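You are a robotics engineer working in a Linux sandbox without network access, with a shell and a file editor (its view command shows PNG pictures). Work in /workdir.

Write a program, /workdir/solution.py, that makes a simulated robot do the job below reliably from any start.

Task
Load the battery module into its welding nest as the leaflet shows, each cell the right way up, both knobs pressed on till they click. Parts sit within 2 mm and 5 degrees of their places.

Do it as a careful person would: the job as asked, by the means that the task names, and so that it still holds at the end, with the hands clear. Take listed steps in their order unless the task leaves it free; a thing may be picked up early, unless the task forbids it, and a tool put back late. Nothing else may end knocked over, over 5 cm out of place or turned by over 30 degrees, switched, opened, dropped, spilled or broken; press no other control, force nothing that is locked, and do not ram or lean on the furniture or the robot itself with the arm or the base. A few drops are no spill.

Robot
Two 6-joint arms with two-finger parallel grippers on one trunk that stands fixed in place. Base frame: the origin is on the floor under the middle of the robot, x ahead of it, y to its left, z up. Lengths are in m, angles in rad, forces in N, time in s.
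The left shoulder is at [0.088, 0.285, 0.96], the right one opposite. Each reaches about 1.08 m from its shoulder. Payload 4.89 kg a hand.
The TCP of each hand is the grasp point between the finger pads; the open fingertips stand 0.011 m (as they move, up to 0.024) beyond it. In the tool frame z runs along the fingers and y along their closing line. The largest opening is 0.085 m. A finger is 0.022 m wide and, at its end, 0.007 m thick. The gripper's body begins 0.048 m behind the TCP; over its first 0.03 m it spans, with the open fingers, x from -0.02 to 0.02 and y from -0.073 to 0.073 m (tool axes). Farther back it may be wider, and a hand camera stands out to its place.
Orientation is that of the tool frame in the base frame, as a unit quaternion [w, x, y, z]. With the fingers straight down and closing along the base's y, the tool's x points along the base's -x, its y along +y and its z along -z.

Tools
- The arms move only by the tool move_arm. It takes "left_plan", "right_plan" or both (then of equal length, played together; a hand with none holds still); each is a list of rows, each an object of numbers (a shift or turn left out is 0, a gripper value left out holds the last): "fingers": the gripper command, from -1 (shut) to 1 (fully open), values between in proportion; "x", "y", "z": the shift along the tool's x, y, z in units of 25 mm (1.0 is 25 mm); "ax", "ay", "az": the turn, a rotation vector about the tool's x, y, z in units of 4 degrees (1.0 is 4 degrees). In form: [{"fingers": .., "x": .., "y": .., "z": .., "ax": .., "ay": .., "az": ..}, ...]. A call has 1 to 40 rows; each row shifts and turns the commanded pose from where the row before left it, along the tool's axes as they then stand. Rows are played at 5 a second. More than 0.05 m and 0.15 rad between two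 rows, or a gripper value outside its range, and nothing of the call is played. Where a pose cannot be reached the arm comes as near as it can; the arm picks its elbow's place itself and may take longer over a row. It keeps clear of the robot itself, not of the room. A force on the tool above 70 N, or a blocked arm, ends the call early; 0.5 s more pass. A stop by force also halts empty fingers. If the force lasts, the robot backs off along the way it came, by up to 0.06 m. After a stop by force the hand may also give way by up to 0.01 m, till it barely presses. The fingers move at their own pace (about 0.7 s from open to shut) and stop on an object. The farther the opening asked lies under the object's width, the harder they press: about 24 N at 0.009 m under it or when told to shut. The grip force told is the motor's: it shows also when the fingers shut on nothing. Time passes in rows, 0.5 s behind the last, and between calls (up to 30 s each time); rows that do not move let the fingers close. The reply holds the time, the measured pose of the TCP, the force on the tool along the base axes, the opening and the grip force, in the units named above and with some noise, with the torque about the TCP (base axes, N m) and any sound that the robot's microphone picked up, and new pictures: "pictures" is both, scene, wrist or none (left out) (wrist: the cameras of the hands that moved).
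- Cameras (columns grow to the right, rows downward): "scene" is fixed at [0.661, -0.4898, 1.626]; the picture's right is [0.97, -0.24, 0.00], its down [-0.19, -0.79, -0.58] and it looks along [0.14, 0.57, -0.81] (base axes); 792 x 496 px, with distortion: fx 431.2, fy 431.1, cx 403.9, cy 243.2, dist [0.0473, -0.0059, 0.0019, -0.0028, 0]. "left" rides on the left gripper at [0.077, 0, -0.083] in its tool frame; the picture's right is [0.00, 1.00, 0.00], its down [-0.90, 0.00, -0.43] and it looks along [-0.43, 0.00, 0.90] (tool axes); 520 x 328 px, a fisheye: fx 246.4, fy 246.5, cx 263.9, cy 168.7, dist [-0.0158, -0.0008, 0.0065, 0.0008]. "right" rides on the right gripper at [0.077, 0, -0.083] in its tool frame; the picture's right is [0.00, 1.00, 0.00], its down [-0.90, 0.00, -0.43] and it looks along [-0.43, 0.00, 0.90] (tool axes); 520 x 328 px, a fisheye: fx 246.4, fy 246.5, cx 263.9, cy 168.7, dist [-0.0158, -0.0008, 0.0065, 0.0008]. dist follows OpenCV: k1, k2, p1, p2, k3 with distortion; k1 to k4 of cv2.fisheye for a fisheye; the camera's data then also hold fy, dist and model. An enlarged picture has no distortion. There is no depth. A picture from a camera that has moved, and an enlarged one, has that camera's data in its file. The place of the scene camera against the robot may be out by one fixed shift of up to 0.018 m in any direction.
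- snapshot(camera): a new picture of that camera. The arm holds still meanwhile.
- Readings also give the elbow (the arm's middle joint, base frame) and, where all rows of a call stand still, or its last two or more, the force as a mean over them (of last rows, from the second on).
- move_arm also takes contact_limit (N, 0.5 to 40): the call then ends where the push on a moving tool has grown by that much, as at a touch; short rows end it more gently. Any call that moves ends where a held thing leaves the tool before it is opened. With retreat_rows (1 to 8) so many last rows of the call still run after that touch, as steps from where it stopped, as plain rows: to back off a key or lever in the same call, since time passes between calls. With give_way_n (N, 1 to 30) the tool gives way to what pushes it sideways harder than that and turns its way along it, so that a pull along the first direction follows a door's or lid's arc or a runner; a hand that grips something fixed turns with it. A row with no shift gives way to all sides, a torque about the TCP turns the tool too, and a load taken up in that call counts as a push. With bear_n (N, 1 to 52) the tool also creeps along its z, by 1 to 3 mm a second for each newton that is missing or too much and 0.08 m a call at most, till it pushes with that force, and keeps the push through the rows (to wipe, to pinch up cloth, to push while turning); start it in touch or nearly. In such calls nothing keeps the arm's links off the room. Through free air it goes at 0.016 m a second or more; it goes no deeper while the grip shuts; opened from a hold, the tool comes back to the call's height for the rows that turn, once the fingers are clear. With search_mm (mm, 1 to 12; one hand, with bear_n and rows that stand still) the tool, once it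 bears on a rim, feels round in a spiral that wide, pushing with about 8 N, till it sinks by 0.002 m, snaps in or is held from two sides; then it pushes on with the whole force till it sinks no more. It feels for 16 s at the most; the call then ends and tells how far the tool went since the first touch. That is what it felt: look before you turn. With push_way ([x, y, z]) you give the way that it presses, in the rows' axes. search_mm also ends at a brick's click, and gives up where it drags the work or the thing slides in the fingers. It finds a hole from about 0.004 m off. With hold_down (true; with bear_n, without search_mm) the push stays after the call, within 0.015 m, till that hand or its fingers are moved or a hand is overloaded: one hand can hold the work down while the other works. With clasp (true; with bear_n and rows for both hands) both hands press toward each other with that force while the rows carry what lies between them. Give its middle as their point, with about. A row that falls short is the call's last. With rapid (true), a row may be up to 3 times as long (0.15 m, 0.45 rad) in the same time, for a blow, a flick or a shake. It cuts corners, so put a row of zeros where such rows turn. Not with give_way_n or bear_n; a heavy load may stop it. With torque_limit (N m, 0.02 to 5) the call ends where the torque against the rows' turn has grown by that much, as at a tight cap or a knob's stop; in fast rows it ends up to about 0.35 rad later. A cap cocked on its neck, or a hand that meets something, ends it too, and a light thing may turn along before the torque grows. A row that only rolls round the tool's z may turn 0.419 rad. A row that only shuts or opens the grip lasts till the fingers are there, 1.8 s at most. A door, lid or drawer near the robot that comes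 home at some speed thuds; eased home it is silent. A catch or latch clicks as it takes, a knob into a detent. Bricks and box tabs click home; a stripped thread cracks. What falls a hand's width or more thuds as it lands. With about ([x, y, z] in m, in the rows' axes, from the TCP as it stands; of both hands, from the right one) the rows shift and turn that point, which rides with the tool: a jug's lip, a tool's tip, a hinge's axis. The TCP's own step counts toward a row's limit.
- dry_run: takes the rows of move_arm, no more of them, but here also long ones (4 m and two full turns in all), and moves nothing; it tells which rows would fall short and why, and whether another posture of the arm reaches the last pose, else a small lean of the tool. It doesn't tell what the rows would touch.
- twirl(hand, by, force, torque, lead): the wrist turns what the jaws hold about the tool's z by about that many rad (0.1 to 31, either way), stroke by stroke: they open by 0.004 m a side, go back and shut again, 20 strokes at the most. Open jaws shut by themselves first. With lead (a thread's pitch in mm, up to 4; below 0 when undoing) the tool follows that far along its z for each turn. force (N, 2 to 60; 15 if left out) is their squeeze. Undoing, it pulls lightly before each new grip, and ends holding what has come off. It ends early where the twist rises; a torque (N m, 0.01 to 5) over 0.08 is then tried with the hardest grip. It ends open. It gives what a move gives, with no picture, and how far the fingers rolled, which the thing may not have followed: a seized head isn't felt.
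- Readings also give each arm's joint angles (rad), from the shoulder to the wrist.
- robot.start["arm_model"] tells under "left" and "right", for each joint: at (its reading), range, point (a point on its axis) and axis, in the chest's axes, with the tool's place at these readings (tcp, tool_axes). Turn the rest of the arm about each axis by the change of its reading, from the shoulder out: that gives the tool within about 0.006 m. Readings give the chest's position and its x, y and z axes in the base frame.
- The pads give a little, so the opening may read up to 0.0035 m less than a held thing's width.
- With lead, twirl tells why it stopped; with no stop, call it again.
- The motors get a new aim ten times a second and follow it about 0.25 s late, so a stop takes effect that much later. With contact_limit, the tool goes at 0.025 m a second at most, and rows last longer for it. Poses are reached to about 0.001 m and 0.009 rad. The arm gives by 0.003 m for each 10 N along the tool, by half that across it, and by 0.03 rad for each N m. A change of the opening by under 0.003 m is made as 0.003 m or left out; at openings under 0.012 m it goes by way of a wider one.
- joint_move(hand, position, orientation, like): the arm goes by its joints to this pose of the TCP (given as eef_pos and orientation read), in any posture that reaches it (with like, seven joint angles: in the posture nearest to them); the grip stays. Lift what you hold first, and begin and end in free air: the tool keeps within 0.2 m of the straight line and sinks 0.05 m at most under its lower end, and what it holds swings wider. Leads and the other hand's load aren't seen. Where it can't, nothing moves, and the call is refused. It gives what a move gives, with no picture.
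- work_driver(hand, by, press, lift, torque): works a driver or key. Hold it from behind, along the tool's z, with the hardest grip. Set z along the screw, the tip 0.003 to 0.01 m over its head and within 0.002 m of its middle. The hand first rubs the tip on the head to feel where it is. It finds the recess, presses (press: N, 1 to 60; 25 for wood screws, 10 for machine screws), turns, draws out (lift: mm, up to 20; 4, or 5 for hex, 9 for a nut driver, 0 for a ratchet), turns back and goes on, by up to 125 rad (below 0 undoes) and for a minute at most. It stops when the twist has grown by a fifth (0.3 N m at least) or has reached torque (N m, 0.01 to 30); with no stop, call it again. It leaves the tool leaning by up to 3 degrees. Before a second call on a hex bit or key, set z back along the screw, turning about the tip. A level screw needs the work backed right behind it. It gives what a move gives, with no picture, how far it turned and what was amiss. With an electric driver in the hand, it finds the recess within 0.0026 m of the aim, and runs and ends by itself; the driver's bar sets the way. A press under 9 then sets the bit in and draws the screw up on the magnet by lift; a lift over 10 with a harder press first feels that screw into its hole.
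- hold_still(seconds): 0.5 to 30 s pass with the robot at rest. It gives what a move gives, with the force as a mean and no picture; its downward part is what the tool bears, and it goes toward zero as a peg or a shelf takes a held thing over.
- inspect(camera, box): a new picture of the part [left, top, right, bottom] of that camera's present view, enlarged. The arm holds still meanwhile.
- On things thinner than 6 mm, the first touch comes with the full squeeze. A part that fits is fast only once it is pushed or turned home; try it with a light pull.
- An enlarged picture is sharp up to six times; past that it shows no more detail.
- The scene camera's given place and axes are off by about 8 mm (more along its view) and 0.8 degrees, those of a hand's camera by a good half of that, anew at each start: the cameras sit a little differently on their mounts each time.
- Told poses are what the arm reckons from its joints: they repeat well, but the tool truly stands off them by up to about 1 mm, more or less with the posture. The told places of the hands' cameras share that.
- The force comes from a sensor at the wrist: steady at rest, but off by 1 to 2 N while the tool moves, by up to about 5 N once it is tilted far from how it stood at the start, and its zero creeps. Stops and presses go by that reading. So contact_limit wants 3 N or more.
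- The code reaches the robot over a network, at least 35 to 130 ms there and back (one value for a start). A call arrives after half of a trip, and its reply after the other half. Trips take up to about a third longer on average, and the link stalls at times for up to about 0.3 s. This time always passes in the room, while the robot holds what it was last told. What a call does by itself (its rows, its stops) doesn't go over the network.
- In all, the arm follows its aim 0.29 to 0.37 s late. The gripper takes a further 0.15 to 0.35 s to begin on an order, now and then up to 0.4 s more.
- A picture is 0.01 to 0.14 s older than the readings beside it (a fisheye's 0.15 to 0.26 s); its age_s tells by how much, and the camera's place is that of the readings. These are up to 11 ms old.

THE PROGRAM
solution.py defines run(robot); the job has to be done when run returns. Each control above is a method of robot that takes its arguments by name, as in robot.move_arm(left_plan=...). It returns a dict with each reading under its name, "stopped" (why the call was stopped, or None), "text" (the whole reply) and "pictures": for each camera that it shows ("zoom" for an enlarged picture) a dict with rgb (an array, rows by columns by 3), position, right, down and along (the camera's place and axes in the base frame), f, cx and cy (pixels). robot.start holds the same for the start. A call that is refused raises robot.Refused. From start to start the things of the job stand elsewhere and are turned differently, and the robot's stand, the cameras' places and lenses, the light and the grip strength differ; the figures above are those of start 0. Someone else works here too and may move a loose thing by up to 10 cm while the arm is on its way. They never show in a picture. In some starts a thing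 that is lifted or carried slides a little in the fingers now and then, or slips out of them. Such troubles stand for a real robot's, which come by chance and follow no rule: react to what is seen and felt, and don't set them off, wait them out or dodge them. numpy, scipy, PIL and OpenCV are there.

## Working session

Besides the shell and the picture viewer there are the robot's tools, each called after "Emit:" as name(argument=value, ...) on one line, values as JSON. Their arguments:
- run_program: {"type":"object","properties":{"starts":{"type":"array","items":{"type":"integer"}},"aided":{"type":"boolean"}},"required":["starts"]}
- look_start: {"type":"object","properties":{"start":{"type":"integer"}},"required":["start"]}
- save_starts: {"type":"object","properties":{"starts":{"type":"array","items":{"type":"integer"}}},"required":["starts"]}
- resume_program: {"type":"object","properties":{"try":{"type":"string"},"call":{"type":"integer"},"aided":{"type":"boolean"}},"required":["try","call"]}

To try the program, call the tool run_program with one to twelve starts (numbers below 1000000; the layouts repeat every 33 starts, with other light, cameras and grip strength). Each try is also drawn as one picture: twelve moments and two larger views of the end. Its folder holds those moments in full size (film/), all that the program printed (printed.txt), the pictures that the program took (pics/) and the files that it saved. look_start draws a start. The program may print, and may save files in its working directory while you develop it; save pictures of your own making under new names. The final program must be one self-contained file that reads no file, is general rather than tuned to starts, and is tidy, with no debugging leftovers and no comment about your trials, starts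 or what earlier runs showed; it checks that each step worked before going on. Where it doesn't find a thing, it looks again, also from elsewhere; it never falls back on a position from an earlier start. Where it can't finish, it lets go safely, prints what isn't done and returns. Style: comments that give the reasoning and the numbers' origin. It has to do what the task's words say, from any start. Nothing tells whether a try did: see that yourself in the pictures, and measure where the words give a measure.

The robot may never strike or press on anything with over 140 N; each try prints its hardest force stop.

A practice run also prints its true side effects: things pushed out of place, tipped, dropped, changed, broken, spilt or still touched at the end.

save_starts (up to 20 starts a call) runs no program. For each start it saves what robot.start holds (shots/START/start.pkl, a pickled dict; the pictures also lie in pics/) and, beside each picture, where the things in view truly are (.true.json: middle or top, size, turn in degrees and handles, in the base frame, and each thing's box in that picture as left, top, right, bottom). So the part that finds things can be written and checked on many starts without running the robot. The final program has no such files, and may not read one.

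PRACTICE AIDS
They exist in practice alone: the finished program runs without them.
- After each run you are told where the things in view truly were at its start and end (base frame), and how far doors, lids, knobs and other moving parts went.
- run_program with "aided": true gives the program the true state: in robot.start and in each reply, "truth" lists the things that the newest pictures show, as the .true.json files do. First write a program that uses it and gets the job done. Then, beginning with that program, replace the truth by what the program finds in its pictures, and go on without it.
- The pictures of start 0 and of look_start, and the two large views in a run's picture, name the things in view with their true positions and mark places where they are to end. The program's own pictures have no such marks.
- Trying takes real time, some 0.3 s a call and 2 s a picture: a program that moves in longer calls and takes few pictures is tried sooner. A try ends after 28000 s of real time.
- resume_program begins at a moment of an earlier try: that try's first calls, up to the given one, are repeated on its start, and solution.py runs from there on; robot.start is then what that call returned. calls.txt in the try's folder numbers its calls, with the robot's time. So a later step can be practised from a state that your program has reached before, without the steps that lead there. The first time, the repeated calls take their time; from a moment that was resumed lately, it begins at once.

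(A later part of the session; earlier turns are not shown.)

```bash
cd /workdir && cat dev/i_job.py
```

```text
# ----------------------------------------------------------------------------------------------
# The job: choosing the way for each part, and building it in.
# ----------------------------------------------------------------------------------------------

# Where a part stops on a rim, it is tried again this far aside (mm, in the nest's axes).
NUDGES = [(0, 0), (0, 0), (1, 0), (-1, 0), (0, 1), (0, -1), (1.5, 1.5), (-1.5, -1.5), (1.5, -1.5), (-1.5, 1.5)]


class Job(Hands):
    def prepare(self):
        pads = [self.measure_fingers(arm) for arm in self.arms]
        self.survey()
        if not self.bench.of(NEST):
            raise Impasse("the nest wasn't found")
        for arm, seen in zip(self.arms[::-1], pads[::-1]):
            pictures = self.measure_nest(arm, seen)
            self.bench.of(NEST)[0].T = arm.nest
        marks = [apply(arm.nest, np.array([(x + side, -39, 0) for side in (-8, 8)]) * MM) for x in COLUMNS]
        redness = [max(tints(p.colours(mark))["red"].min() for p in pictures) for mark in marks]
        note("marks", np.round(redness, 2))   # DEV
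        self.places = places(np.array(redness) > 0.5)

    # Choosing.

    def pick_stance(self, arm, grip, thing, limit=np.inf):
        return stance(arm, thing.shape, grip, thing.T, self.bench.solids(thing), grip.opening, limit=limit)

    def put_stance(self, arm, grip, place, limit=np.inf):
        nest = self.bench.nest
        return stance(arm, place.shape, grip, nest @ place.T, self.bench.solids(), grip.release, place.gaps,
                      nest[2, 3] + POST_HEIGHT + 0.016, limit)

    def cheapest(self, arm, grips, *steps, limit=np.inf):
        """The grip that is cheapest over all the steps, which give stances: (cost, stances), or None."""
        best = None
        for grip in sorted(grips, key=lambda g: g.cost):
            cost, stances = grip.cost, []
            for step in steps:
                found = step(arm, grip, limit - cost) if cost < limit else None
                if not found:
                    break
                cost, stances = cost + found.cost, stances + [found]
            else:
                best, limit = (cost, stances), cost
        return best

    def way(self, thing, place, limit=np.inf):
        """How a thing gets to its place: (cost, stances), by one hand or, to turn it over, by both. Or None."""
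        grips, ways = GRIPS[place.shape], []
        pick = lambda arm, grip, limit: self.pick_stance(arm, grip, thing, limit)
        put = lambda arm, grip, limit: self.put_stance(arm, grip, place, limit)
        for arm in self.arms:
            if thing.T[2, 2] * place.T[2, 2] > -0.5:
                ways.append(self.cheapest(arm, grips, pick, put, limit=limit))
            else:
                first = self.cheapest(arm, grips, pick, limit=limit)
                second = first and self.cheapest(self.other(arm), grips, put, limit=limit - first[0])
                ways.append(second and (first[0] + second[0], first[1] + second[1]))
            limit = min(limit, ways[-1][0]) if ways[-1] else limit
        return min(filter(None, ways), key=lambda way: way[0], default=None)

    def choose(self, place):
        """The thing to take for a place, and its stances; None for these if no thing can go there as it lies."""
        things = self.bench.of(place.shape, "loose")
        if not things:
            raise Mishap(f"no {place.shape.name} was found")
        # Cells that change hands are taken from the far left, which leaves the middle ones for either hand.
        bias = lambda t: 6 * (max(t.T[1, 3] for t in things) - t.T[1, 3]) if place.T[2, 2] < 0 else 0
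        best, limit = (things[0], None), np.inf
        for thing in sorted(things, key=bias):
            way = self.way(thing, place, limit - bias(thing))
            if way:
                best, limit = (thing, way[1]), way[0] + bias(thing)
        return best

    def spots(self, thing, rest):
        """Poses on the bare table with room round them, those before the nest first, and well apart."""
        bench, nest, taken = self.bench, self.bench.nest, []
        solids = bench.solids(thing) + [block((-125, 125), (-70, 70), (0, 100)).at(nest)]
        yaws = (0,) if thing.shape.turns is ANY_WAY and abs(rest[2, 2]) > 0.5 else range(0, 360 // min(len(thing.shape.turns), 2), 45)
        yaws = range(0, 360, 45) if abs(rest[2, 2]) < 0.5 else yaws
        grid = itertools.product(np.arange(bench.front + 0.05, 0.98, 0.02), nest[1, 3] + np.arange(-0.48, 0.49, 0.02))
        for x, y in sorted(grid, key=lambda s: np.hypot(s[0] - 0.74, 0.5 * (s[1] - nest[1, 3]))):
            if any(np.hypot(x - a, y - b) < 0.07 for a, b in taken) or distance(np.array([[x, y, TABLE]]), solids)[0] < 0.03:
                continue
            for yaw in yaws:
                T = flat(x, y, TABLE, yaw_of(nest) + yaw * DEG) @ rest
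                points = thing.shape.skin(T, 0.02)
                if points[:, 0].min() > bench.front + 0.02 and room(points, np.full(len(points), 0.02), solids) > 0:
                    taken.append((x, y))
                    yield T

    def rests(self, place):
        """The ways in which a part can be set on the table, the most useful first."""
        shape = place.shape
        if shape is CELL:
            return [np.eye(4), upside_down(CELL)][::int(place.T[2, 2])] + [lying(CELL)]
        return [np.eye(4)] + [lying(KNOB)] * (shape is KNOB)

    def detour(self, thing, place, steps=2):
        """Stances that take a thing to a spot on the table from which it can go on to its place; or None."""
        shape, solids = thing.shape, self.bench.solids(thing)
        picks = (self.pick_stance(arm, grip, thing) for arm in self.arms for grip in GRIPS[shape] + SPARE_GRIPS.get(shape, []))
        picks = sorted(filter(None, picks), key=lambda pick: pick.cost + pick.grip.cost)
        for rest in self.rests(place):
            handy = [pick for pick in picks if min((rest @ turned @ pick.grip.G)[2, 2] for turned in shape.turns) < -0.45]
            for T in itertools.islice(self.spots(thing, rest), 30 * bool(handy)):
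                puts = ((pick, stance(pick.arm, shape, pick.grip, T, solids, pick.grip.release, limit=2.5)) for pick in handy[:25])
                stances = next((pair for pair in puts if pair[1]), None)
                moved = Thing(shape, T, "loose")
                if stances and (self.way(moved, place) or abs(rest[2, 2]) < 0.5 and steps > 1 and self.detour(moved, place, 1)):
                    return stances
        return None

    # Doing.

    def fetch(self, thing, pick):
        """Takes up a thing. Returns False if the close look shows that another grip is needed."""
        arm = pick.arm
        note("fetch", thing.shape.name, where(thing.T), arm.name, grip_text(pick))   # DEV
        for _ in range(3):
            self.travel(arm, pick.tool(pick.rise), pick.grip.opening)
            self.sight(arm, thing)
            pick = self.pick_stance(arm, pick.grip, thing)
            if not pick:
                return False
            step = offset(arm.T, pick.tool(pick.rise))
            if np.linalg.norm(step[:3]) < 8 * MM and np.linalg.norm(step[3:]) < 8 * DEG:
                self.grasp(pick, thing)
                self.lift(pick)
                return True
        return False

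    def set_down(self, put):
        arm = put.arm
        self.travel(arm, put.tool(put.rise))
        self.sight_load(arm)
        put.grip = arm.grip
        arm.feel([put.tool(h) for h in heights(put.rise, -0.01, [0])], TOUCH)
        self.let_go(put, "loose")

    def line_up(self, arm, place):
        """The stance for the place, from how the load and the nest show right now."""
        picture = self.sight_load(arm, self.bench.solids())
        if place.shape not in LONG_PARTS:   # a long part hides the nest, which is therefore sighted beforehand
            self.sight_stack(arm, picture, self.body(arm)[-len(place.shape.solids):])
        put = self.put_stance(arm, arm.grip, place)
        if not put:
            raise Mishap(f"the {place.shape.name} has slid too far in the fingers")
        put.T = arm.nest @ inv(self.bench.nest) @ put.T
        return put

    def insert(self, arm, place):
        put = self.put_stance(arm, arm.grip, place)
        if not put:
            raise Mishap(f"the {place.shape.name} has slid too far in the fingers")
        note("put", place.name, arm.name, grip_text(put))   # DEV
        self.travel(arm, put.tool(put.rise))
        put = self.line_up(arm, place)
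        above = place.entry + 5 * MM
        for attempt, nudged in enumerate(NUDGES):
            if attempt or put.rise > above + 0.02:
                if arm.feel(straight(arm.T, put.tool(above + 4 * MM), 5 * MM), TOUCH) and not attempt:
                    raise Mishap(f"the {place.shape.name} met something over its place")
                put = self.line_up(arm, place)
            put.T = pose(arm.nest[:3, :2] @ nudged * MM) @ put.T
            arm.feel(straight(arm.T, put.tool(above), 3 * MM), TOUCH)
            end = put.gap if put.gap else -3 * MM
            arm.feel([put.tool(h) for h in [above] + heights(above, end, [place.entry - 2 * MM, 0])], 8)
            note("height %.1f gap %.1f" % (put.height() / MM, put.gap / MM), "off", step_text(offset(put.tool(put.height()), arm.T)))   # DEV
            if place.shape is KNOB:
                arm.feel([put.tool(h) for h in np.arange(put.height(), -0.012, -0.7 * MM)], 35)
                note("knob height %.1f" % (put.height() / MM))   # DEV
            if put.height() < put.gap + 2 * MM:
                break
        else:
            raise Mishap(f"the {place.shape.name} doesn't go in")
        thing = arm.load
        self.let_go(put, "placed")
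        thing.T, place.thing = self.bench.nest @ inv(arm.nest) @ put.T, thing
        picture = arm.look(np.vstack([thing.shape.skin(put.T, 1), around(put.T[:3, 3], 0.05)]))
        fit = search(thing.shape, put.T, [picture], doubt(1, 5, 1.5, 1.5), 4 * MM, self.bench.solids(thing))
        note_fit("seated", fit, put.T)   # DEV

    def build_in(self, place):
        thing, stances = self.choose(place)
        if thing.certainty < SURE:
            self.sight_from_the_side(thing)
            thing, stances = self.choose(place)
        if not stances:
            stances = self.detour(thing, place)
            if not stances:
                raise Impasse(f"no way was found to bring the {place.shape.name} to its place")
            if self.fetch(thing, stances[0]):
                self.set_down(stances[1])
            return
        pick, put = stances
        if place.shape in LONG_PARTS:
            self.travel(put.arm, put.tool(put.rise), WIDE_OPEN)
            self.sight_stack(put.arm, put.arm.look(NEST.skin(self.bench.nest, 1)))
        if pick.arm is not put.arm:
            exchange = meeting(pick.arm, put.arm, place.shape, pick.grip, put.grip, self.bench.solids())
            if not exchange:
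                raise Impasse("the hands find no place to meet")
        if self.fetch(thing, pick):
            if pick.arm is not put.arm:
                self.hand_over(*exchange)
            self.insert(put.arm, place)

    def put_aside(self, arm):
        thing, grip = arm.load, arm.grip
        place = next(place for place in self.places if place.shape is thing.shape)
        for rest in self.rests(place):
            for T in itertools.islice(self.spots(thing, rest), 30):
                put = stance(arm, thing.shape, grip, T, self.bench.solids(), grip.release, limit=3)
                if put:
                    return self.set_down(put)
        raise Impasse(f"there is no room to put the {thing.shape.name} down")

    def recover(self):
        for arm in self.arms:
            if arm.load:
                self.put_aside(arm)
        self.survey()

    def work(self):
        for place in self.places:
            for _ in range(6):
                if place.thing:
                    break
                checkpoint(self)   # DEV
                try:
                    self.build_in(place)
                except Mishap as mishap:
                    print(f"{place.name}: {mishap}")
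                    note("MISHAP", place.name, mishap)   # DEV
                    self.recover()
            else:
                raise Impasse("too many tries")


def run(robot):
    robot = watch(robot)   # DEV
    job = Job(robot)
    try:
        if not restore(job):   # DEV
            job.prepare()   # DEV
        job.work()
    except Impasse as impasse:
        print(impasse)
        note("IMPASSE", impasse)   # DEV
        return
    for arm in job.arms:
        job.travel(arm, arm.home, alone=False)
```

```bash
cd /workdir && cat dev/h_hands.py
```

```text
# ----------------------------------------------------------------------------------------------
# The single actions: looking round, picking up, putting down, handing over.
# ----------------------------------------------------------------------------------------------

TOUCH = 4   # N; the wrist's reading is off by up to 2 N while it moves
# Where the hands look first: x, y (to the hand's own side) and the pitch. The views overlap by a third.
SURVEY = ((0.73, 0.44, 10), (1.0, 0.44, -12), (1.0, 0.147, -12), (0.73, 0.147, 10))


def heights(start, end, slow=()):
    """Steps of 5 mm down from start to end, but of 1 mm within 4 mm of the heights where a touch is likely."""
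    steps = [start]
    while steps[-1] > end + 1e-6:
        near = any(-4 * MM < steps[-1] - h < 8 * MM for h in slow)
        steps.append(max(steps[-1] - (1 if near else 5) * MM, end))
    return steps[1:]


class Hands:
    def __init__(self, robot):
        self.arms = [Arm(robot, "right"), Arm(robot, "left")]
        self.bench = Bench()

    def other(self, arm):
        return self.arms[arm is self.arms[0]]

    def body(self, arm):
        load = arm.load.shape.at(arm.T @ inv(arm.grip.G)) if arm.load else []
        return body_solids(arm, arm.T, arm.joints, arm.width) + load

    def travel(self, arm, goal, opening=None, alone=True):
        other = self.other(arm)
        if alone and apart(other.T, other.home) > 0.01:
            self.travel(other, other.home, alone=False)
        poses = route(arm, goal, self.bench.solids() + self.body(other))
        if poses is None:
            raise Mishap(f"the {arm.name} arm finds no free way")
        arm.move(poses, opening)

    # Looking.

    def look_round(self, aside=0.0):
        pictures = []
        for arm in self.arms:
            for x, y, pitch in SURVEY:
                target = np.array([x - abs(aside) / 2, arm.side * y + aside, TABLE])
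                self.travel(arm, viewpoint(target, 0.43, np.pi + 3 * aside, pitch * DEG), None if arm.load else WIDE_OPEN)
                pictures.append(arm.look(around(target, 0.2)))
                pictures[-1].screens += self.body(arm)[-2:] if arm.load else []
            if arm.white is None:
                arm.white = np.median([p.white for p in pictures[-len(SURVEY):]], axis=0)
        return pictures

    def survey(self):
        """Finds all things; while one is missing it looks again, from elsewhere."""
        pictures = []
        for aside in (0, 0.09, -0.09):
            pictures += self.look_round(aside)
            self.bench.take_stock(pictures)
            if not any(self.bench.missing(pattern.shape) for pattern in PATTERNS):
                return

    def measure_fingers(self, arm):
        """A first measure of the camera's place, with the pale table behind the black pads."""
        pictures = []
        for x, y in ((0.76, 0.25), (0.72, 0.45)):
            self.travel(arm, shift(x, arm.side * y, 1.05) @ pointing_down(np.pi, -10 * DEG), WIDE_OPEN)
            pictures.append(arm.look_at_fingers())
        return arm.calibrate(pictures)

    def measure_nest(self, arm, pads):
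        """Views of the level nest from three sides fix both its pose and the camera's aim. Returns the pictures."""
        bench, pictures = self.bench, []
        for distance, heading in ((0.26, 180 + 50 * arm.side), (0.32, 180), (0.26, 180 - 60 * arm.side)):
            headings = (heading - arm.side * np.arange(0, 90, 15)) * DEG
            for T in itertools.islice(viewpoints(arm, apply(bench.nest, 0.03 * EZ), distance, headings, (0, -10, -20), bench.solids()), 1):
                self.travel(arm, T)
                pictures.append(arm.look(NEST.skin(bench.nest, 1)))
                pictures[-1].screens += bench.solids(*bench.of(NEST))
        level = flat(*bench.nest[:2, 3], TABLE + NEST_THICKNESS, yaw_of(bench.nest))
        fit = Fit(NEST, level, pictures, doubt(4, 1, 0.05, 2), 5.5 * MM)
        note_fit("nest", fit, level)   # DEV
        if fit.score < 0.4:
            raise Mishap("the nest doesn't show clearly")
        before = arm.mount   # DEV
        arm.mount, (_, arm.nest) = adjust_mount(arm.mount, [pads, (NEST, fit.T, doubt(4, 0.7, 0.05, 2), pictures)])
        note("mount", arm.name, step_text(offset(CAMERA, arm.mount)), "change", step_text(offset(before, arm.mount)), "nest", where(arm.nest))   # DEV
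        note_fit("nest", Fit(NEST, arm.nest, pictures, doubt(.01, .01, .01, .01), 0.7 * MM), fit.T)   # DEV
        return pictures

    def sight_stack(self, arm, picture, screens=()):
        """Renews where this arm sees the nest; in another posture it is off by another millimetre."""
        bench = self.bench
        others = [s for t in bench.things if t.state != "held" and t.shape is not NEST
                  and not (t.state == "placed" and t.shape in LONG_PARTS) for s in t.solids]
        fit = Fit(bench.stack(), bench.nest, [picture], doubt(1.5, 0.7, 0.05, 0.4), 2 * MM, others + list(screens), arm.nest)
        note_fit("stack", fit, bench.nest)   # DEV
        if fit.score > 0.4 and fit.count > 40:
            arm.nest = fit.T

    def sight(self, arm, thing):
        """A close look at a loose thing and its neighbours. Raises Mishap if it is no longer there."""
        picture = arm.look(np.vstack([thing.shape.skin(thing.T, 1), around(thing.shape.middle(thing.T), 0.05)]))
        near = [t for t in self.bench.things if t.state == "loose" and t is not thing and apart(t.T, thing.T) < 0.14]
        for t in [thing] + near:
            fit = search(t.shape, t.T, [picture], t.spread, 5.5 * MM, self.bench.solids(t), 12 if t is thing else 0)
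            if t is thing: note_fit("sight", fit, t.T)   # DEV
            if fit.score > 0.55 and fit.merit > (0.3 if t is thing else 0.5):
                t.T = fit.T
            elif t is thing:
                raise Mishap(f"the {thing.shape.name} is no longer where it was")

    def sight_from_the_side(self, thing):
        """Settles which way round a thing lies, by a slanting view across it."""
        middle, solids = thing.shape.middle(thing.T), self.bench.solids(thing)
        headings = yaw_of(thing.T) + np.array([0, 180, 30, -30, 150, 210]) * DEG
        for arm in sorted(self.arms, key=lambda a: -a.side * middle[1]):
            for T in viewpoints(arm, middle, 0.25, headings, (-25,), solids):
                if not any(solid.hides((T @ arm.mount)[:3, 3], middle[None])[0] for solid in solids):
                    self.travel(arm, T, WIDE_OPEN)
                    picture = arm.look(thing.shape.skin(thing.T, 1))
                    fit = search(thing.shape, thing.T, [picture], thing.spread, 5.5 * MM, solids)
                    note_fit("side", fit, thing.T)   # DEV
                    if fit.score < 0.45:
                        raise Mishap(f"the {thing.shape.name} is no longer where it was")
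                    thing.T, thing.certainty = which_way(fit, [picture], solids)
                    note("certainty", thing.certainty)   # DEV
                    if thing.certainty > SURE:
                        return

    def sight_load(self, arm, screens=()):
        """Measures how the load sits in the fingers. The pads fix it along their closing line and leave it free about it."""
        shape, guess = arm.load.shape, arm.T @ inv(arm.grip.G)
        picture = arm.look(np.vstack([shape.skin(guess, 1), around(shape.middle(guess), 0.055)]))
        fit = search(shape, guess, [picture], doubt(3, 0.5, 0.6, 5, arm.grip.G[:3, 1]), 4 * MM, screens, 20)
        note_fit("load", fit, guess)   # DEV
        if fit.score < 0.4:
            raise Mishap(f"the {shape.name} doesn't show in the fingers")
        arm.grip = arm.grip.slipped(inv(fit.T) @ arm.T)
        return picture

    # Handling.

    def grasp(self, stance, thing):
        """From the hover over a thing: down, and shut."""
        arm, grip = stance.arm, stance.grip
        arm.feel(straight(arm.T, stance.tool(stance.height()), 5 * MM)
                 + [stance.tool(h) for h in heights(stance.height(), 0, [-3 * MM])], TOUCH)
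        if stance.height() > 2.5 * MM:
            arm.move(straight(arm.T, stance.tool(stance.rise)))
            raise Mishap(f"the fingers met something on the way to the {thing.shape.name}")
        arm.fingers(0)
        # The pads give by up to 3.5 mm.
        if not -4.5 * MM < arm.width - grip.width < 1.5 * MM:
            arm.fingers(grip.opening)
            arm.move(straight(arm.T, stance.tool(stance.rise), 0.015))
            raise Mishap(f"the fingers didn't close on the {thing.shape.name}")
        arm.load, arm.grip, thing.state = thing, grip, "held"

    def lift(self, stance):
        stance.arm.move(straight(stance.arm.T, stance.tool(stance.rise), 0.012))

    def let_go(self, stance, state):
        arm, thing = stance.arm, stance.arm.load
        arm.fingers(arm.grip.release)
        thing.T, thing.state, arm.load = stance.T, state, None
        arm.move(straight(arm.T, pose(stance.up * (stance.rise - stance.height())) @ arm.T, 0.02))

    def hand_over(self, give, take):
        giver, taker, thing = give.arm, take.arm, give.arm.load
        self.travel(giver, give.tool())
        self.travel(taker, take.tool(take.rise), take.grip.opening + 6 * MM, alone=False)
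        picture = taker.look(thing.shape.skin(take.T, 1))
        fit = search(thing.shape, take.T, [picture], doubt(3, 3, 3, 3), 5.5 * MM, self.body(giver)[:-len(thing.shape.solids)], 20)
        note_fit("offer", fit, take.T)   # DEV
        if fit.score < 0.45:
            raise Mishap(f"the {thing.shape.name} doesn't show in the {giver.name} hand")
        take.T = fit.T
        self.grasp(take, thing)
        giver.fingers(giver.grip.opening + 6 * MM)
        giver.load = None
        giver.move(straight(giver.T, give.tool(give.rise), 0.02))
```

```bash
cd /workdir && cat dev/g_plan.py dev/f_arm.py
```

```text
# ----------------------------------------------------------------------------------------------
# Planning: how to grip a thing, how the arm stands for it, and which way it travels.
# ----------------------------------------------------------------------------------------------

HOVER = TABLE + 0.088   # hand and load travel at least this high: 18 mm over a standing cell
LINK_RADIUS = 0.07


class Grip:
    """How the hand sits on a part: G is the tool's pose in the part's axes."""

    def __init__(self, G, width, play, cost=0.0):
        self.G, self.width, self.cost = G, width, cost
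        # Orders under 12 mm go by way of a wider opening, which there may be no room for.
        self.opening, self.release = (max(width + extra, 12.5 * MM) for extra in (2 * play, 6.5 * MM))

    def slipped(self, G):
        return Grip(G, self.width, (self.opening - self.width) / 2)


def grip_from_above(x, y, low, heading, pitch, width, play, cost=0.0, axes=np.eye(4)):
    """The pads meet over (x, y), with the fingertips' lowest corner at the height low (mm, degrees)."""
    G = pointing_down(heading * DEG, pitch * DEG)
    sine, cosine = abs(np.sin(pitch * DEG)), np.cos(pitch * DEG)
    tip = np.r_[(x, y) + 6 * G[:2, 2], low + max(8 * sine, 11 * sine - 3 * cosine)] * MM
    G[:3, 3] = tip - fingertip(width * MM) * G[:3, 2]
    return Grip(axes @ G, width * MM, play * MM, cost + (pitch / 25) ** 2)


PITCHES = (0, 10, -10, 20, -20, 30, 40)   # leaning the hand adds reach, and lifts the camera over a post


def grips_across(lows, headings=(0,)):
    """A long part is held across its 56 mm, as near its middle as posts and neighbours allow."""
    return [grip_from_above(x, 0, low, heading, pitch, 56, play, (x / 35) ** 2 + extra + (play < 6))
            for x in range(-50, 51, 10) for low, extra in lows for heading in headings for pitch in PITCHES
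            for play in (6, 3.5)]


def grips_on_end(length, depth, diameter, axes=np.eye(4)):
    return [grip_from_above(0, 0, length - depth, 0, pitch, diameter, play, play < 6, axes)
            for pitch in PITCHES for play in (6, 3.5)]


GRIPS = {
    # On the rails the fingers can reach past the plate's 4 mm; on the table they must stop short.
    PLATE: grips_across([(-2.5, 0), (0.9, 0.6), (1.8, 2)]),
    LOWER: grips_across([(4, 0), (10, 1)]),
    UPPER: grips_across([(1.5, 0), (4, 1)], (0, 180)),
    MASK: grips_across([(8, 0), (13, 1)]),
    # A cell is held by its last 13 mm: then it is 6 mm into its pocket with the fingers above its neighbours.
    CELL: grips_on_end(70, 13, 21) + grips_on_end(70, 13, 21, upside_down(CELL)),
    KNOB: grips_on_end(22.5, 18, 22) + grips_on_end(22.5, 12, 22),
    BRIDGE: [grip_from_above(0, y, 4, 90, pitch, 7, 5, abs(y) / 10) for y in (0, -10, 10) for pitch in PITCHES]
    + [grip_from_above(0, 0, 5.5, 0, pitch, 48, 4, 2) for pitch in PITCHES],
    # The tab will stand 12 mm from a post, so the fingers take it near one end.
    TERMINAL: [grip_from_above(10.5, side * y, 4, heading, pitch, 1.2, 5, (y - 10) / 3)
               for y in (11, 13, 15, 17) for side in (-1, 1) for heading in (90, -90) for pitch in PITCHES]
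    + [grip_from_above(7, 0, 4.7, heading, pitch, 28, 4, 0.5) for heading in (0, 180) for pitch in PITCHES],
}


def grips_on_side(shape, diameter, alongs):
    """For a round thing that lies: a hand that leans 45 degrees along it can stand it on end."""
    return [grip_from_above(x, 0, low, heading, pitch, diameter, play, extra + (play < 6) - 0.9 * (pitch / 25) ** 2, inv(lying(shape)))
            for x in alongs for heading in (0, 180) for pitch in (0, 20, -20, 35, -35, 45, -45, 55)
            for low, extra in ((2, 0), (5, 1)) for play in (6, 3.5)]


# These serve only to take a thing to a better spot on the table.
SPARE_GRIPS = {
    LOWER: [grip_from_above(80, 0, 33, heading, pitch, 19, 7, 3) for heading in range(0, 360, 20) for pitch in PITCHES + (50,)],
    CELL: grips_on_side(CELL, 21, (0, 15, -15))
    + [grip_from_above(0, 0, 3, 90, pitch, 70, 4, 2, inv(lying(CELL))) for pitch in PITCHES],
    KNOB: grips_on_side(KNOB, 22, (0,)),
}


@functools.lru_cache
def hand_points(opening_mm):
    """Points on the hand, each with the distance it should keep; the less exact the model, the larger."""
    opening = opening_mm * MM
    groups = ((finger_solids(opening), 4, 0.7), (linkage_solids(opening) + PALM, 8, 2), (HOUSINGS, 12, 6))
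    skins = [np.vstack([solid.skin(spacing * MM) for solid in solids]) for solids, spacing, _ in groups]
    return np.vstack(skins), np.concatenate([np.full(len(s), g[2] * MM) for s, g in zip(skins, groups)])


def link_points(arm, q):
    """Middles of balls that hold the forearm and the wrist."""
    elbow, first, second, third, tool = arm.model.links(q)
    return np.vstack([np.linspace(elbow, first, 6), second, third, third + 0.05 * tool[:3, 2]])


def body_solids(arm, T, q, opening):
    balls = [Solid(pose(p), (LINK_RADIUS,) * 3, True) for p in link_points(arm, q)]
    return balls + [solid.at(T) for solid in finger_solids(opening) + linkage_solids(opening) + PALM + HOUSINGS]


def room(points, margins, solids, enough=0.015):
    """The least distance, beyond their margins, from the points to the solids."""
    low, high = (points - margins[:, None]).min(axis=0) - enough, (points + margins[:, None]).max(axis=0) + enough
    least = enough
    for solid in solids:
        reach = np.abs(solid.T[:3, :3]) @ solid.half
        if (solid.T[:3, 3] + reach > low).all() and (solid.T[:3, 3] - reach < high).all():
            least = min(least, (solid.distance(points) - margins).min())
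    return least


def link_room(arm, q, solids):
    links = link_points(arm, q)
    return min(room(links, np.full(len(links), LINK_RADIUS), solids), links[:, 2].min() - LINK_RADIUS - TABLE - 0.015)


def hand_room(arm, T, q, opening, solids):
    points, margins = hand_points(round(opening / MM))
    points = apply(T, points)
    if (points[:, 2] - margins).min() < TABLE:
        return -1.0
    return min(room(points, margins, solids), link_room(arm, q, solids))


def strain(q, near):
    """How awkward a posture is: a stretched elbow, a wrist near its ends, a long way from the posture near."""
    return (2 * ramp(q[2], 0.8, 0.42) + ramp(abs(q[5]), 2.5, 2.95) + ramp(abs(q[4] - np.pi / 2), 0.9, 1.3)
            + 0.12 * np.abs(q - near).sum())


def postures(arm, shape, grip, T, near, steepest=1.0):
    """The ways in which the arm can have this grip on a part at T: (cost, pose of the part, joints), best first."""
    poses = (T @ turned for turned in shape.turns)
    found = [(P, arm.model.joints(P @ grip.G)) for P in poses if P[2, :3] @ grip.G[:3, 2] <= steepest]
    return sorted(((strain(q, near), P, q) for P, q in found if q is not None), key=lambda item: item[0])


class Stance:
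    """A hand at a part that rests at T. It comes and goes along up, and lets go gap above the part's rest."""

    def __init__(self, arm, grip, T, cost, gap, up, rise):
        self.arm, self.grip, self.T, self.cost, self.gap, self.up, self.rise = arm, grip, T, cost, gap, up, rise

    def tool(self, height=0.0):
        return pose(self.up * height) @ self.T @ self.grip.G

    def height(self):
        """How far above the part's rest the hand stands now."""
        return (self.arm.T - self.tool())[:3, 3] @ self.up


def stance(arm, shape, grip, T, solids, opening, gaps=(0.0,), clear=HOVER, limit=np.inf):
    """The best stance for a grip, from which the part can rise to the height clear; None if none is below limit."""
    best, depth = None, clear - shape.skin(T, 1)[:, 2].min()
    for cost, P, q in postures(arm, shape, grip, T, arm.joints, steepest=-0.45):
        if cost >= limit:
            break
        closing = (P @ grip.G)[:3, 1]
        up = unit(EZ - closing[2] * closing)   # along the pads, so that they slide past the part
        if abs(closing[2]) > 0.5 or arm.model.joints(pose(up * depth / up[2]) @ P @ grip.G) is None:
            continue
        for gap in gaps:
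            tool = pose(up * gap) @ P @ grip.G
            free = hand_room(arm, tool, q, opening, solids)
            if free > 0 and hand_room(arm, tool, q, grip.width, []) > 0:
                total = cost + 1.5 * max(1 - free / 0.006, 0) ** 2 + gap / 0.012 + 4 * abs(closing[2])
                if total < limit:
                    best, limit = Stance(arm, grip, P, total, gap, up, depth / up[2]), total
                break
    return best


def sweep(arm, A, B):
    """Poses from A to B with all joints turning evenly, or None if one is out of reach."""
    a, b = arm.model.joints(A, slack=0.5), arm.model.joints(B, slack=0.05)
    if a is None or b is None:
        return None
    for n in itertools.count(1):
        poses = [arm.model.forward(a + (b - a) * i / n) for i in range(n + 1)]
        steps = np.array([offset(P, Q) for P, Q in zip(poses, poses[1:])])
        if np.linalg.norm(steps[:, :3], axis=1).max() < 0.045 and np.linalg.norm(steps[:, 3:], axis=1).max() < 0.14:
            return poses[1:-1] + [B]


def route(arm, goal, solids):
    """Poses that take hand and load to the goal clear of everything: directly, else higher or nearer the robot."""
    points, margins = hand_points(round(arm.width / MM))
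    if arm.load:
        skin = arm.load.shape.skin(inv(arm.grip.G))
        points, margins = np.vstack([points, skin]), np.r_[margins, np.zeros(len(skin))]
    lowest = lambda T: apply(T, points)[:, 2].min()

    def free(T):
        q = arm.model.joints(T, slack=0.15)
        if q is None:
            return -1.0
        return min(room(apply(T, points), margins, solids), link_room(arm, q, solids), lowest(T) - HOVER + 0.02)

    start = arm.T
    for back, height in itertools.product((0, 0.08, 0.2), (0, 0.89, 0.96, 1.05)):
        A, B = (shift(-back, 0, max(height - lowest(T), 0)) @ T for T in (start, goal))
        across = sweep(arm, A, B)
        if across is None:
            continue
        # The arm lags by 0.3 s and cuts corners, hence 12 mm of room and a pause at each corner.
        out, in_ = ([] if apart(P, Q) < MM else straight(P, Q) for P, Q in ((start, A), (B, goal)))
        between = [nudge(P, offset(P, Q) / 2) for P, Q in zip([A] + across, across)]
        if (all(free(T) > 0.012 for T in across[:-1] + between)
                and all(free(T) > min(0.012, free(end) - 2 * MM) for leg, end in ((out, start), (in_, goal)) for T in leg)):
            return out + out[-1:] + across + across[-1:] * bool(in_) + in_
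    return None


def viewpoint(target, distance, heading, pitch):
    """The tool's pose from which its camera sees the target 13 degrees above the middle, clear of the fingers."""
    T = pointing_down(heading, pitch)
    camera = T @ CAMERA @ spin(EX, 13 * DEG)
    return pose(target - distance * camera[:3, 2] - camera[:3, 3]) @ T


def viewpoints(arm, target, distance, headings, pitches, solids):
    """Those of the viewpoints that the arm can take."""
    for heading, pitch in itertools.product(headings, pitches):
        T = viewpoint(target, distance, heading, pitch * DEG)
        q = arm.model.joints(T)
        if q is not None and hand_room(arm, T, q, WIDE_OPEN, solids) > 0.014:
            yield T


def around(target, radius):
    return np.asarray(target) + radius * np.vstack([np.eye(3)[:2], -np.eye(3)[:2]])


def meeting(giver, taker, shape, held, wanted, solids):
    """Stances for handing a part over in the air, as low over the table as the wrists allow; or None."""
    end = np.sign(-held.G[2, 2]) * giver.side   # the part's z lies roughly across the robot
    spins = (0,) if shape.turns is ANY_WAY else range(0, 360 // len(shape.turns), 20)
    homes = {arm: arm.model.joints(arm.home) for arm in (giver, taker)}
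    for z in (0.93, 0.98, 1.03, 1.1):
        options = []
        for azimuth, rise, y, roll in itertools.product(range(-45, 46, 15), range(-45, 46, 15), (0, 0.1, -0.1), spins):
            T = (shift(0.72, y, z) @ spin(EZ, azimuth * DEG) @ spin(EX, (rise - 90 * end) * DEG) @ spin(EZ, roll * DEG)
                 @ inv(shape.solids[0].T))
            ways = [[way for way in postures(arm, shape, grip, T, homes[arm])[:4]
                     if link_points(arm, way[2])[:, 2].min() > HOVER + LINK_RADIUS] for arm, grip in ((giver, held), (taker, wanted))]
            options += [(a[0] + b[0], a, b) for a, b in itertools.product(*ways)]
        for cost, (_, A, qa), (_, B, qb) in sorted(options, key=lambda option: option[0])[:40]:
            # Each hand comes and goes along its own fingers.
            give, take = (Stance(arm, grip, P, cost, 0.0, -(P @ grip.G)[:3, 2], 0.045)
                          for arm, grip, P in ((giver, held, A), (taker, wanted, B)))
            others = {give: [], take: body_solids(giver, give.tool(), qa, held.width)}
            if cost < 3.5 and all(s.arm.model.joints(s.tool(s.rise)) is not None
                                  and hand_room(s.arm, s.tool(s.rise), q, s.grip.opening, solids) > 0.014
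                                  and hand_room(s.arm, s.tool(), q, s.grip.opening, solids + others[s]) > 0.002
                                  for s, q in ((give, qa), (take, qb))):
                return give, take
    return None


# ----------------------------------------------------------------------------------------------
# One arm: moving, gripping and looking.
# ----------------------------------------------------------------------------------------------

class Mishap(Exception):
    """A step didn't go as planned; the job takes a new look and tries again."""


class Impasse(Exception):
    """No way is left to go on."""


WIDE_OPEN = 85 * MM
# Where the hand's camera is said to sit. The true place is measured at the start (Arm.calibrate).
CAMERA = pose((0.077, 0, -0.083), np.c_[EY, (-0.903, 0, -0.4297), (-0.4297, 0, 0.903)])


def straight(A, B, step=0.04):
    """Poses from A (left out) to B, at most so far apart and within a row's turn."""
    d = offset(A, B)
    n = int(max(np.linalg.norm(d[:3]) / step, np.linalg.norm(d[3:]) / 0.13)) + 1
    return [nudge(A, d * (i + 1) / n) for i in range(n)]


class Arm:
    def __init__(self, robot, name):
        self.robot, self.name = robot, name
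        self.model = Kinematics(robot.start["arm_model"][name], robot.start["chest position"])
        self.side = 1 if name == "left" else -1
        view = robot.start["pictures"][name]
        self.focal, self.centre, self.size = view["f"], np.array([view["cx"], view["cy"]]), view["rgb"].shape[1::-1]
        self.home = shift(0.52, 0.45 * self.side, 1.08) @ pointing_down(np.pi)   # out of the other arm's way
        self.mount, self.white = CAMERA, None
        self.nest = None   # the nest's pose as this arm last saw it; the arms differ by a millimetre or two
        self.load = self.grip = None   # the thing in the hand, and how it is held
        self.read(robot.start)

    def read(self, reply):
        w, x, y, z = reply[self.name + "_orientation"]
        self.T = pose(reply[self.name + "_eef_pos"], Rotation.from_quat([x, y, z, w]).as_matrix())
        self.force = np.array(reply[self.name + "_contact_force"])
        self.width, self.text = reply[self.name + "_grip_width"], reply["text"]
        self.reply = reply   # DEV

    @property
    def joints(self):
        return self.model.joints(self.T, slack=0.5)

    def play(self, poses, opening=None, **limits):
        """Moves through the poses, one a row. Returns why it stopped early, or None."""
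        # Counting from the measured pose makes up for the 0.7 mm by which friction leaves the joints short.
        steps = [offset(A, B) / np.repeat([0.025, 4 * DEG], 3) for A, B in zip([self.T] + poses, poses)]
        rows = [dict(zip(("x", "y", "z", "ax", "ay", "az"), step.tolist())) for step in steps]
        self.aim = poses[-1] if poses else self.T   # DEV
        rows.append({})   # a row of rest, in which the arm catches up
        if opening is not None:
            rows[0]["fingers"] = float(np.clip(2 * opening / WIDE_OPEN - 1, -1, 1))
        for part in np.array_split(np.arange(len(rows)), -(-len(rows) // 40)):
            reply = self.robot.move_arm(**{self.name + "_plan": [rows[i] for i in part]}, **limits)
            self.read(reply)
            note_move(self, len(part), limits)   # DEV
            if self.load and ("left the tool" in (reply["stopped"] or "") or self.width < self.grip.width - 4.5 * MM):
                lost, self.load = self.load, None
                lost.state = "loose"
                raise Mishap(f"the {lost.shape.name} slipped out of the fingers")
            if reply["stopped"]:
                return reply["stopped"]
        return None

    def move(self, poses, opening=None):
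        """A move that should meet nothing."""
        stopped = self.play(poses, opening)
        if stopped:
            raise Mishap(stopped)

    def feel(self, poses, force):
        """A slow move that ends at a touch. Returns whether it did."""
        return bool(self.play(poses, contact_limit=force))

    def fingers(self, opening):
        self.play([], opening)

    def look(self, points):
        """An enlarged picture of the part of the view that holds these points."""
        X = apply(inv(self.T @ self.mount), points)
        u = self.centre + self.focal * unit(X[:, :2]) * np.arctan2(np.hypot(X[:, 0], X[:, 1]), X[:, 2])[:, None]
        # Beyond 200 px from the middle the fisheye darkens; a box under 90 px shows no more detail.
        low, high = np.maximum(self.centre - 200, 0), np.minimum(self.centre + 200, self.size)
        a, b = np.clip(u.min(axis=0) - 6, low, high), np.clip(u.max(axis=0) + 6, low, high)
        half = np.minimum(max((b - a).max() / 2, 45), (high - low) / 2)
        middle = np.clip((a + b) / 2, low + half, high - half)
        reply = self.robot.inspect(camera=self.name, box=[int(v) for v in np.r_[middle - half, middle + half]])
        hand = finger_solids(self.width) + linkage_solids(self.width) + PALM
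        screens = [solid.at(self.T).grown(1.2 * MM) for solid in hand]
        picture = Picture(reply["pictures"]["zoom"], self.T, self.mount, screens, self.white)
        note_picture(self, picture, reply)   # DEV
        return picture

    def look_at_fingers(self):
        picture = self.look(apply(self.T, [(x, y, z) for x in (-0.012, 0.012) for y in (-0.052, 0.052) for z in (-0.03, 0.016)]))
        picture.tool, picture.screens = np.eye(4), []
        return picture

    def calibrate(self, pictures):
        """The camera's true place on the hand, from where it sees the open pads. It may be 14 mm out."""
        pads, spread = make_pads(self.width), doubt(8, 8, 1.5, 1.5)
        starts = [CAMERA @ shift(x * MM, y * MM, z * MM) @ inv(CAMERA) @ PADS_AXES
                  for x in (-5, 0, 5) for y in (-3, 3) for z in (-12, -6, 0, 6, 12)]
        fit = max((Fit(pads, PADS_AXES, pictures, spread, start=start) for start in starts), key=lambda f: f.score)
        note_fit("pads", fit, PADS_AXES)   # DEV
        if fit.score < 0.65:
            raise Mishap(f"the {self.name} camera doesn't show the fingers clearly")
        self.mount = PADS_AXES @ inv(fit.T) @ CAMERA
        return pads, PADS_AXES, doubt(0.1, 0.1, 0.1, 0.1), pictures
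```

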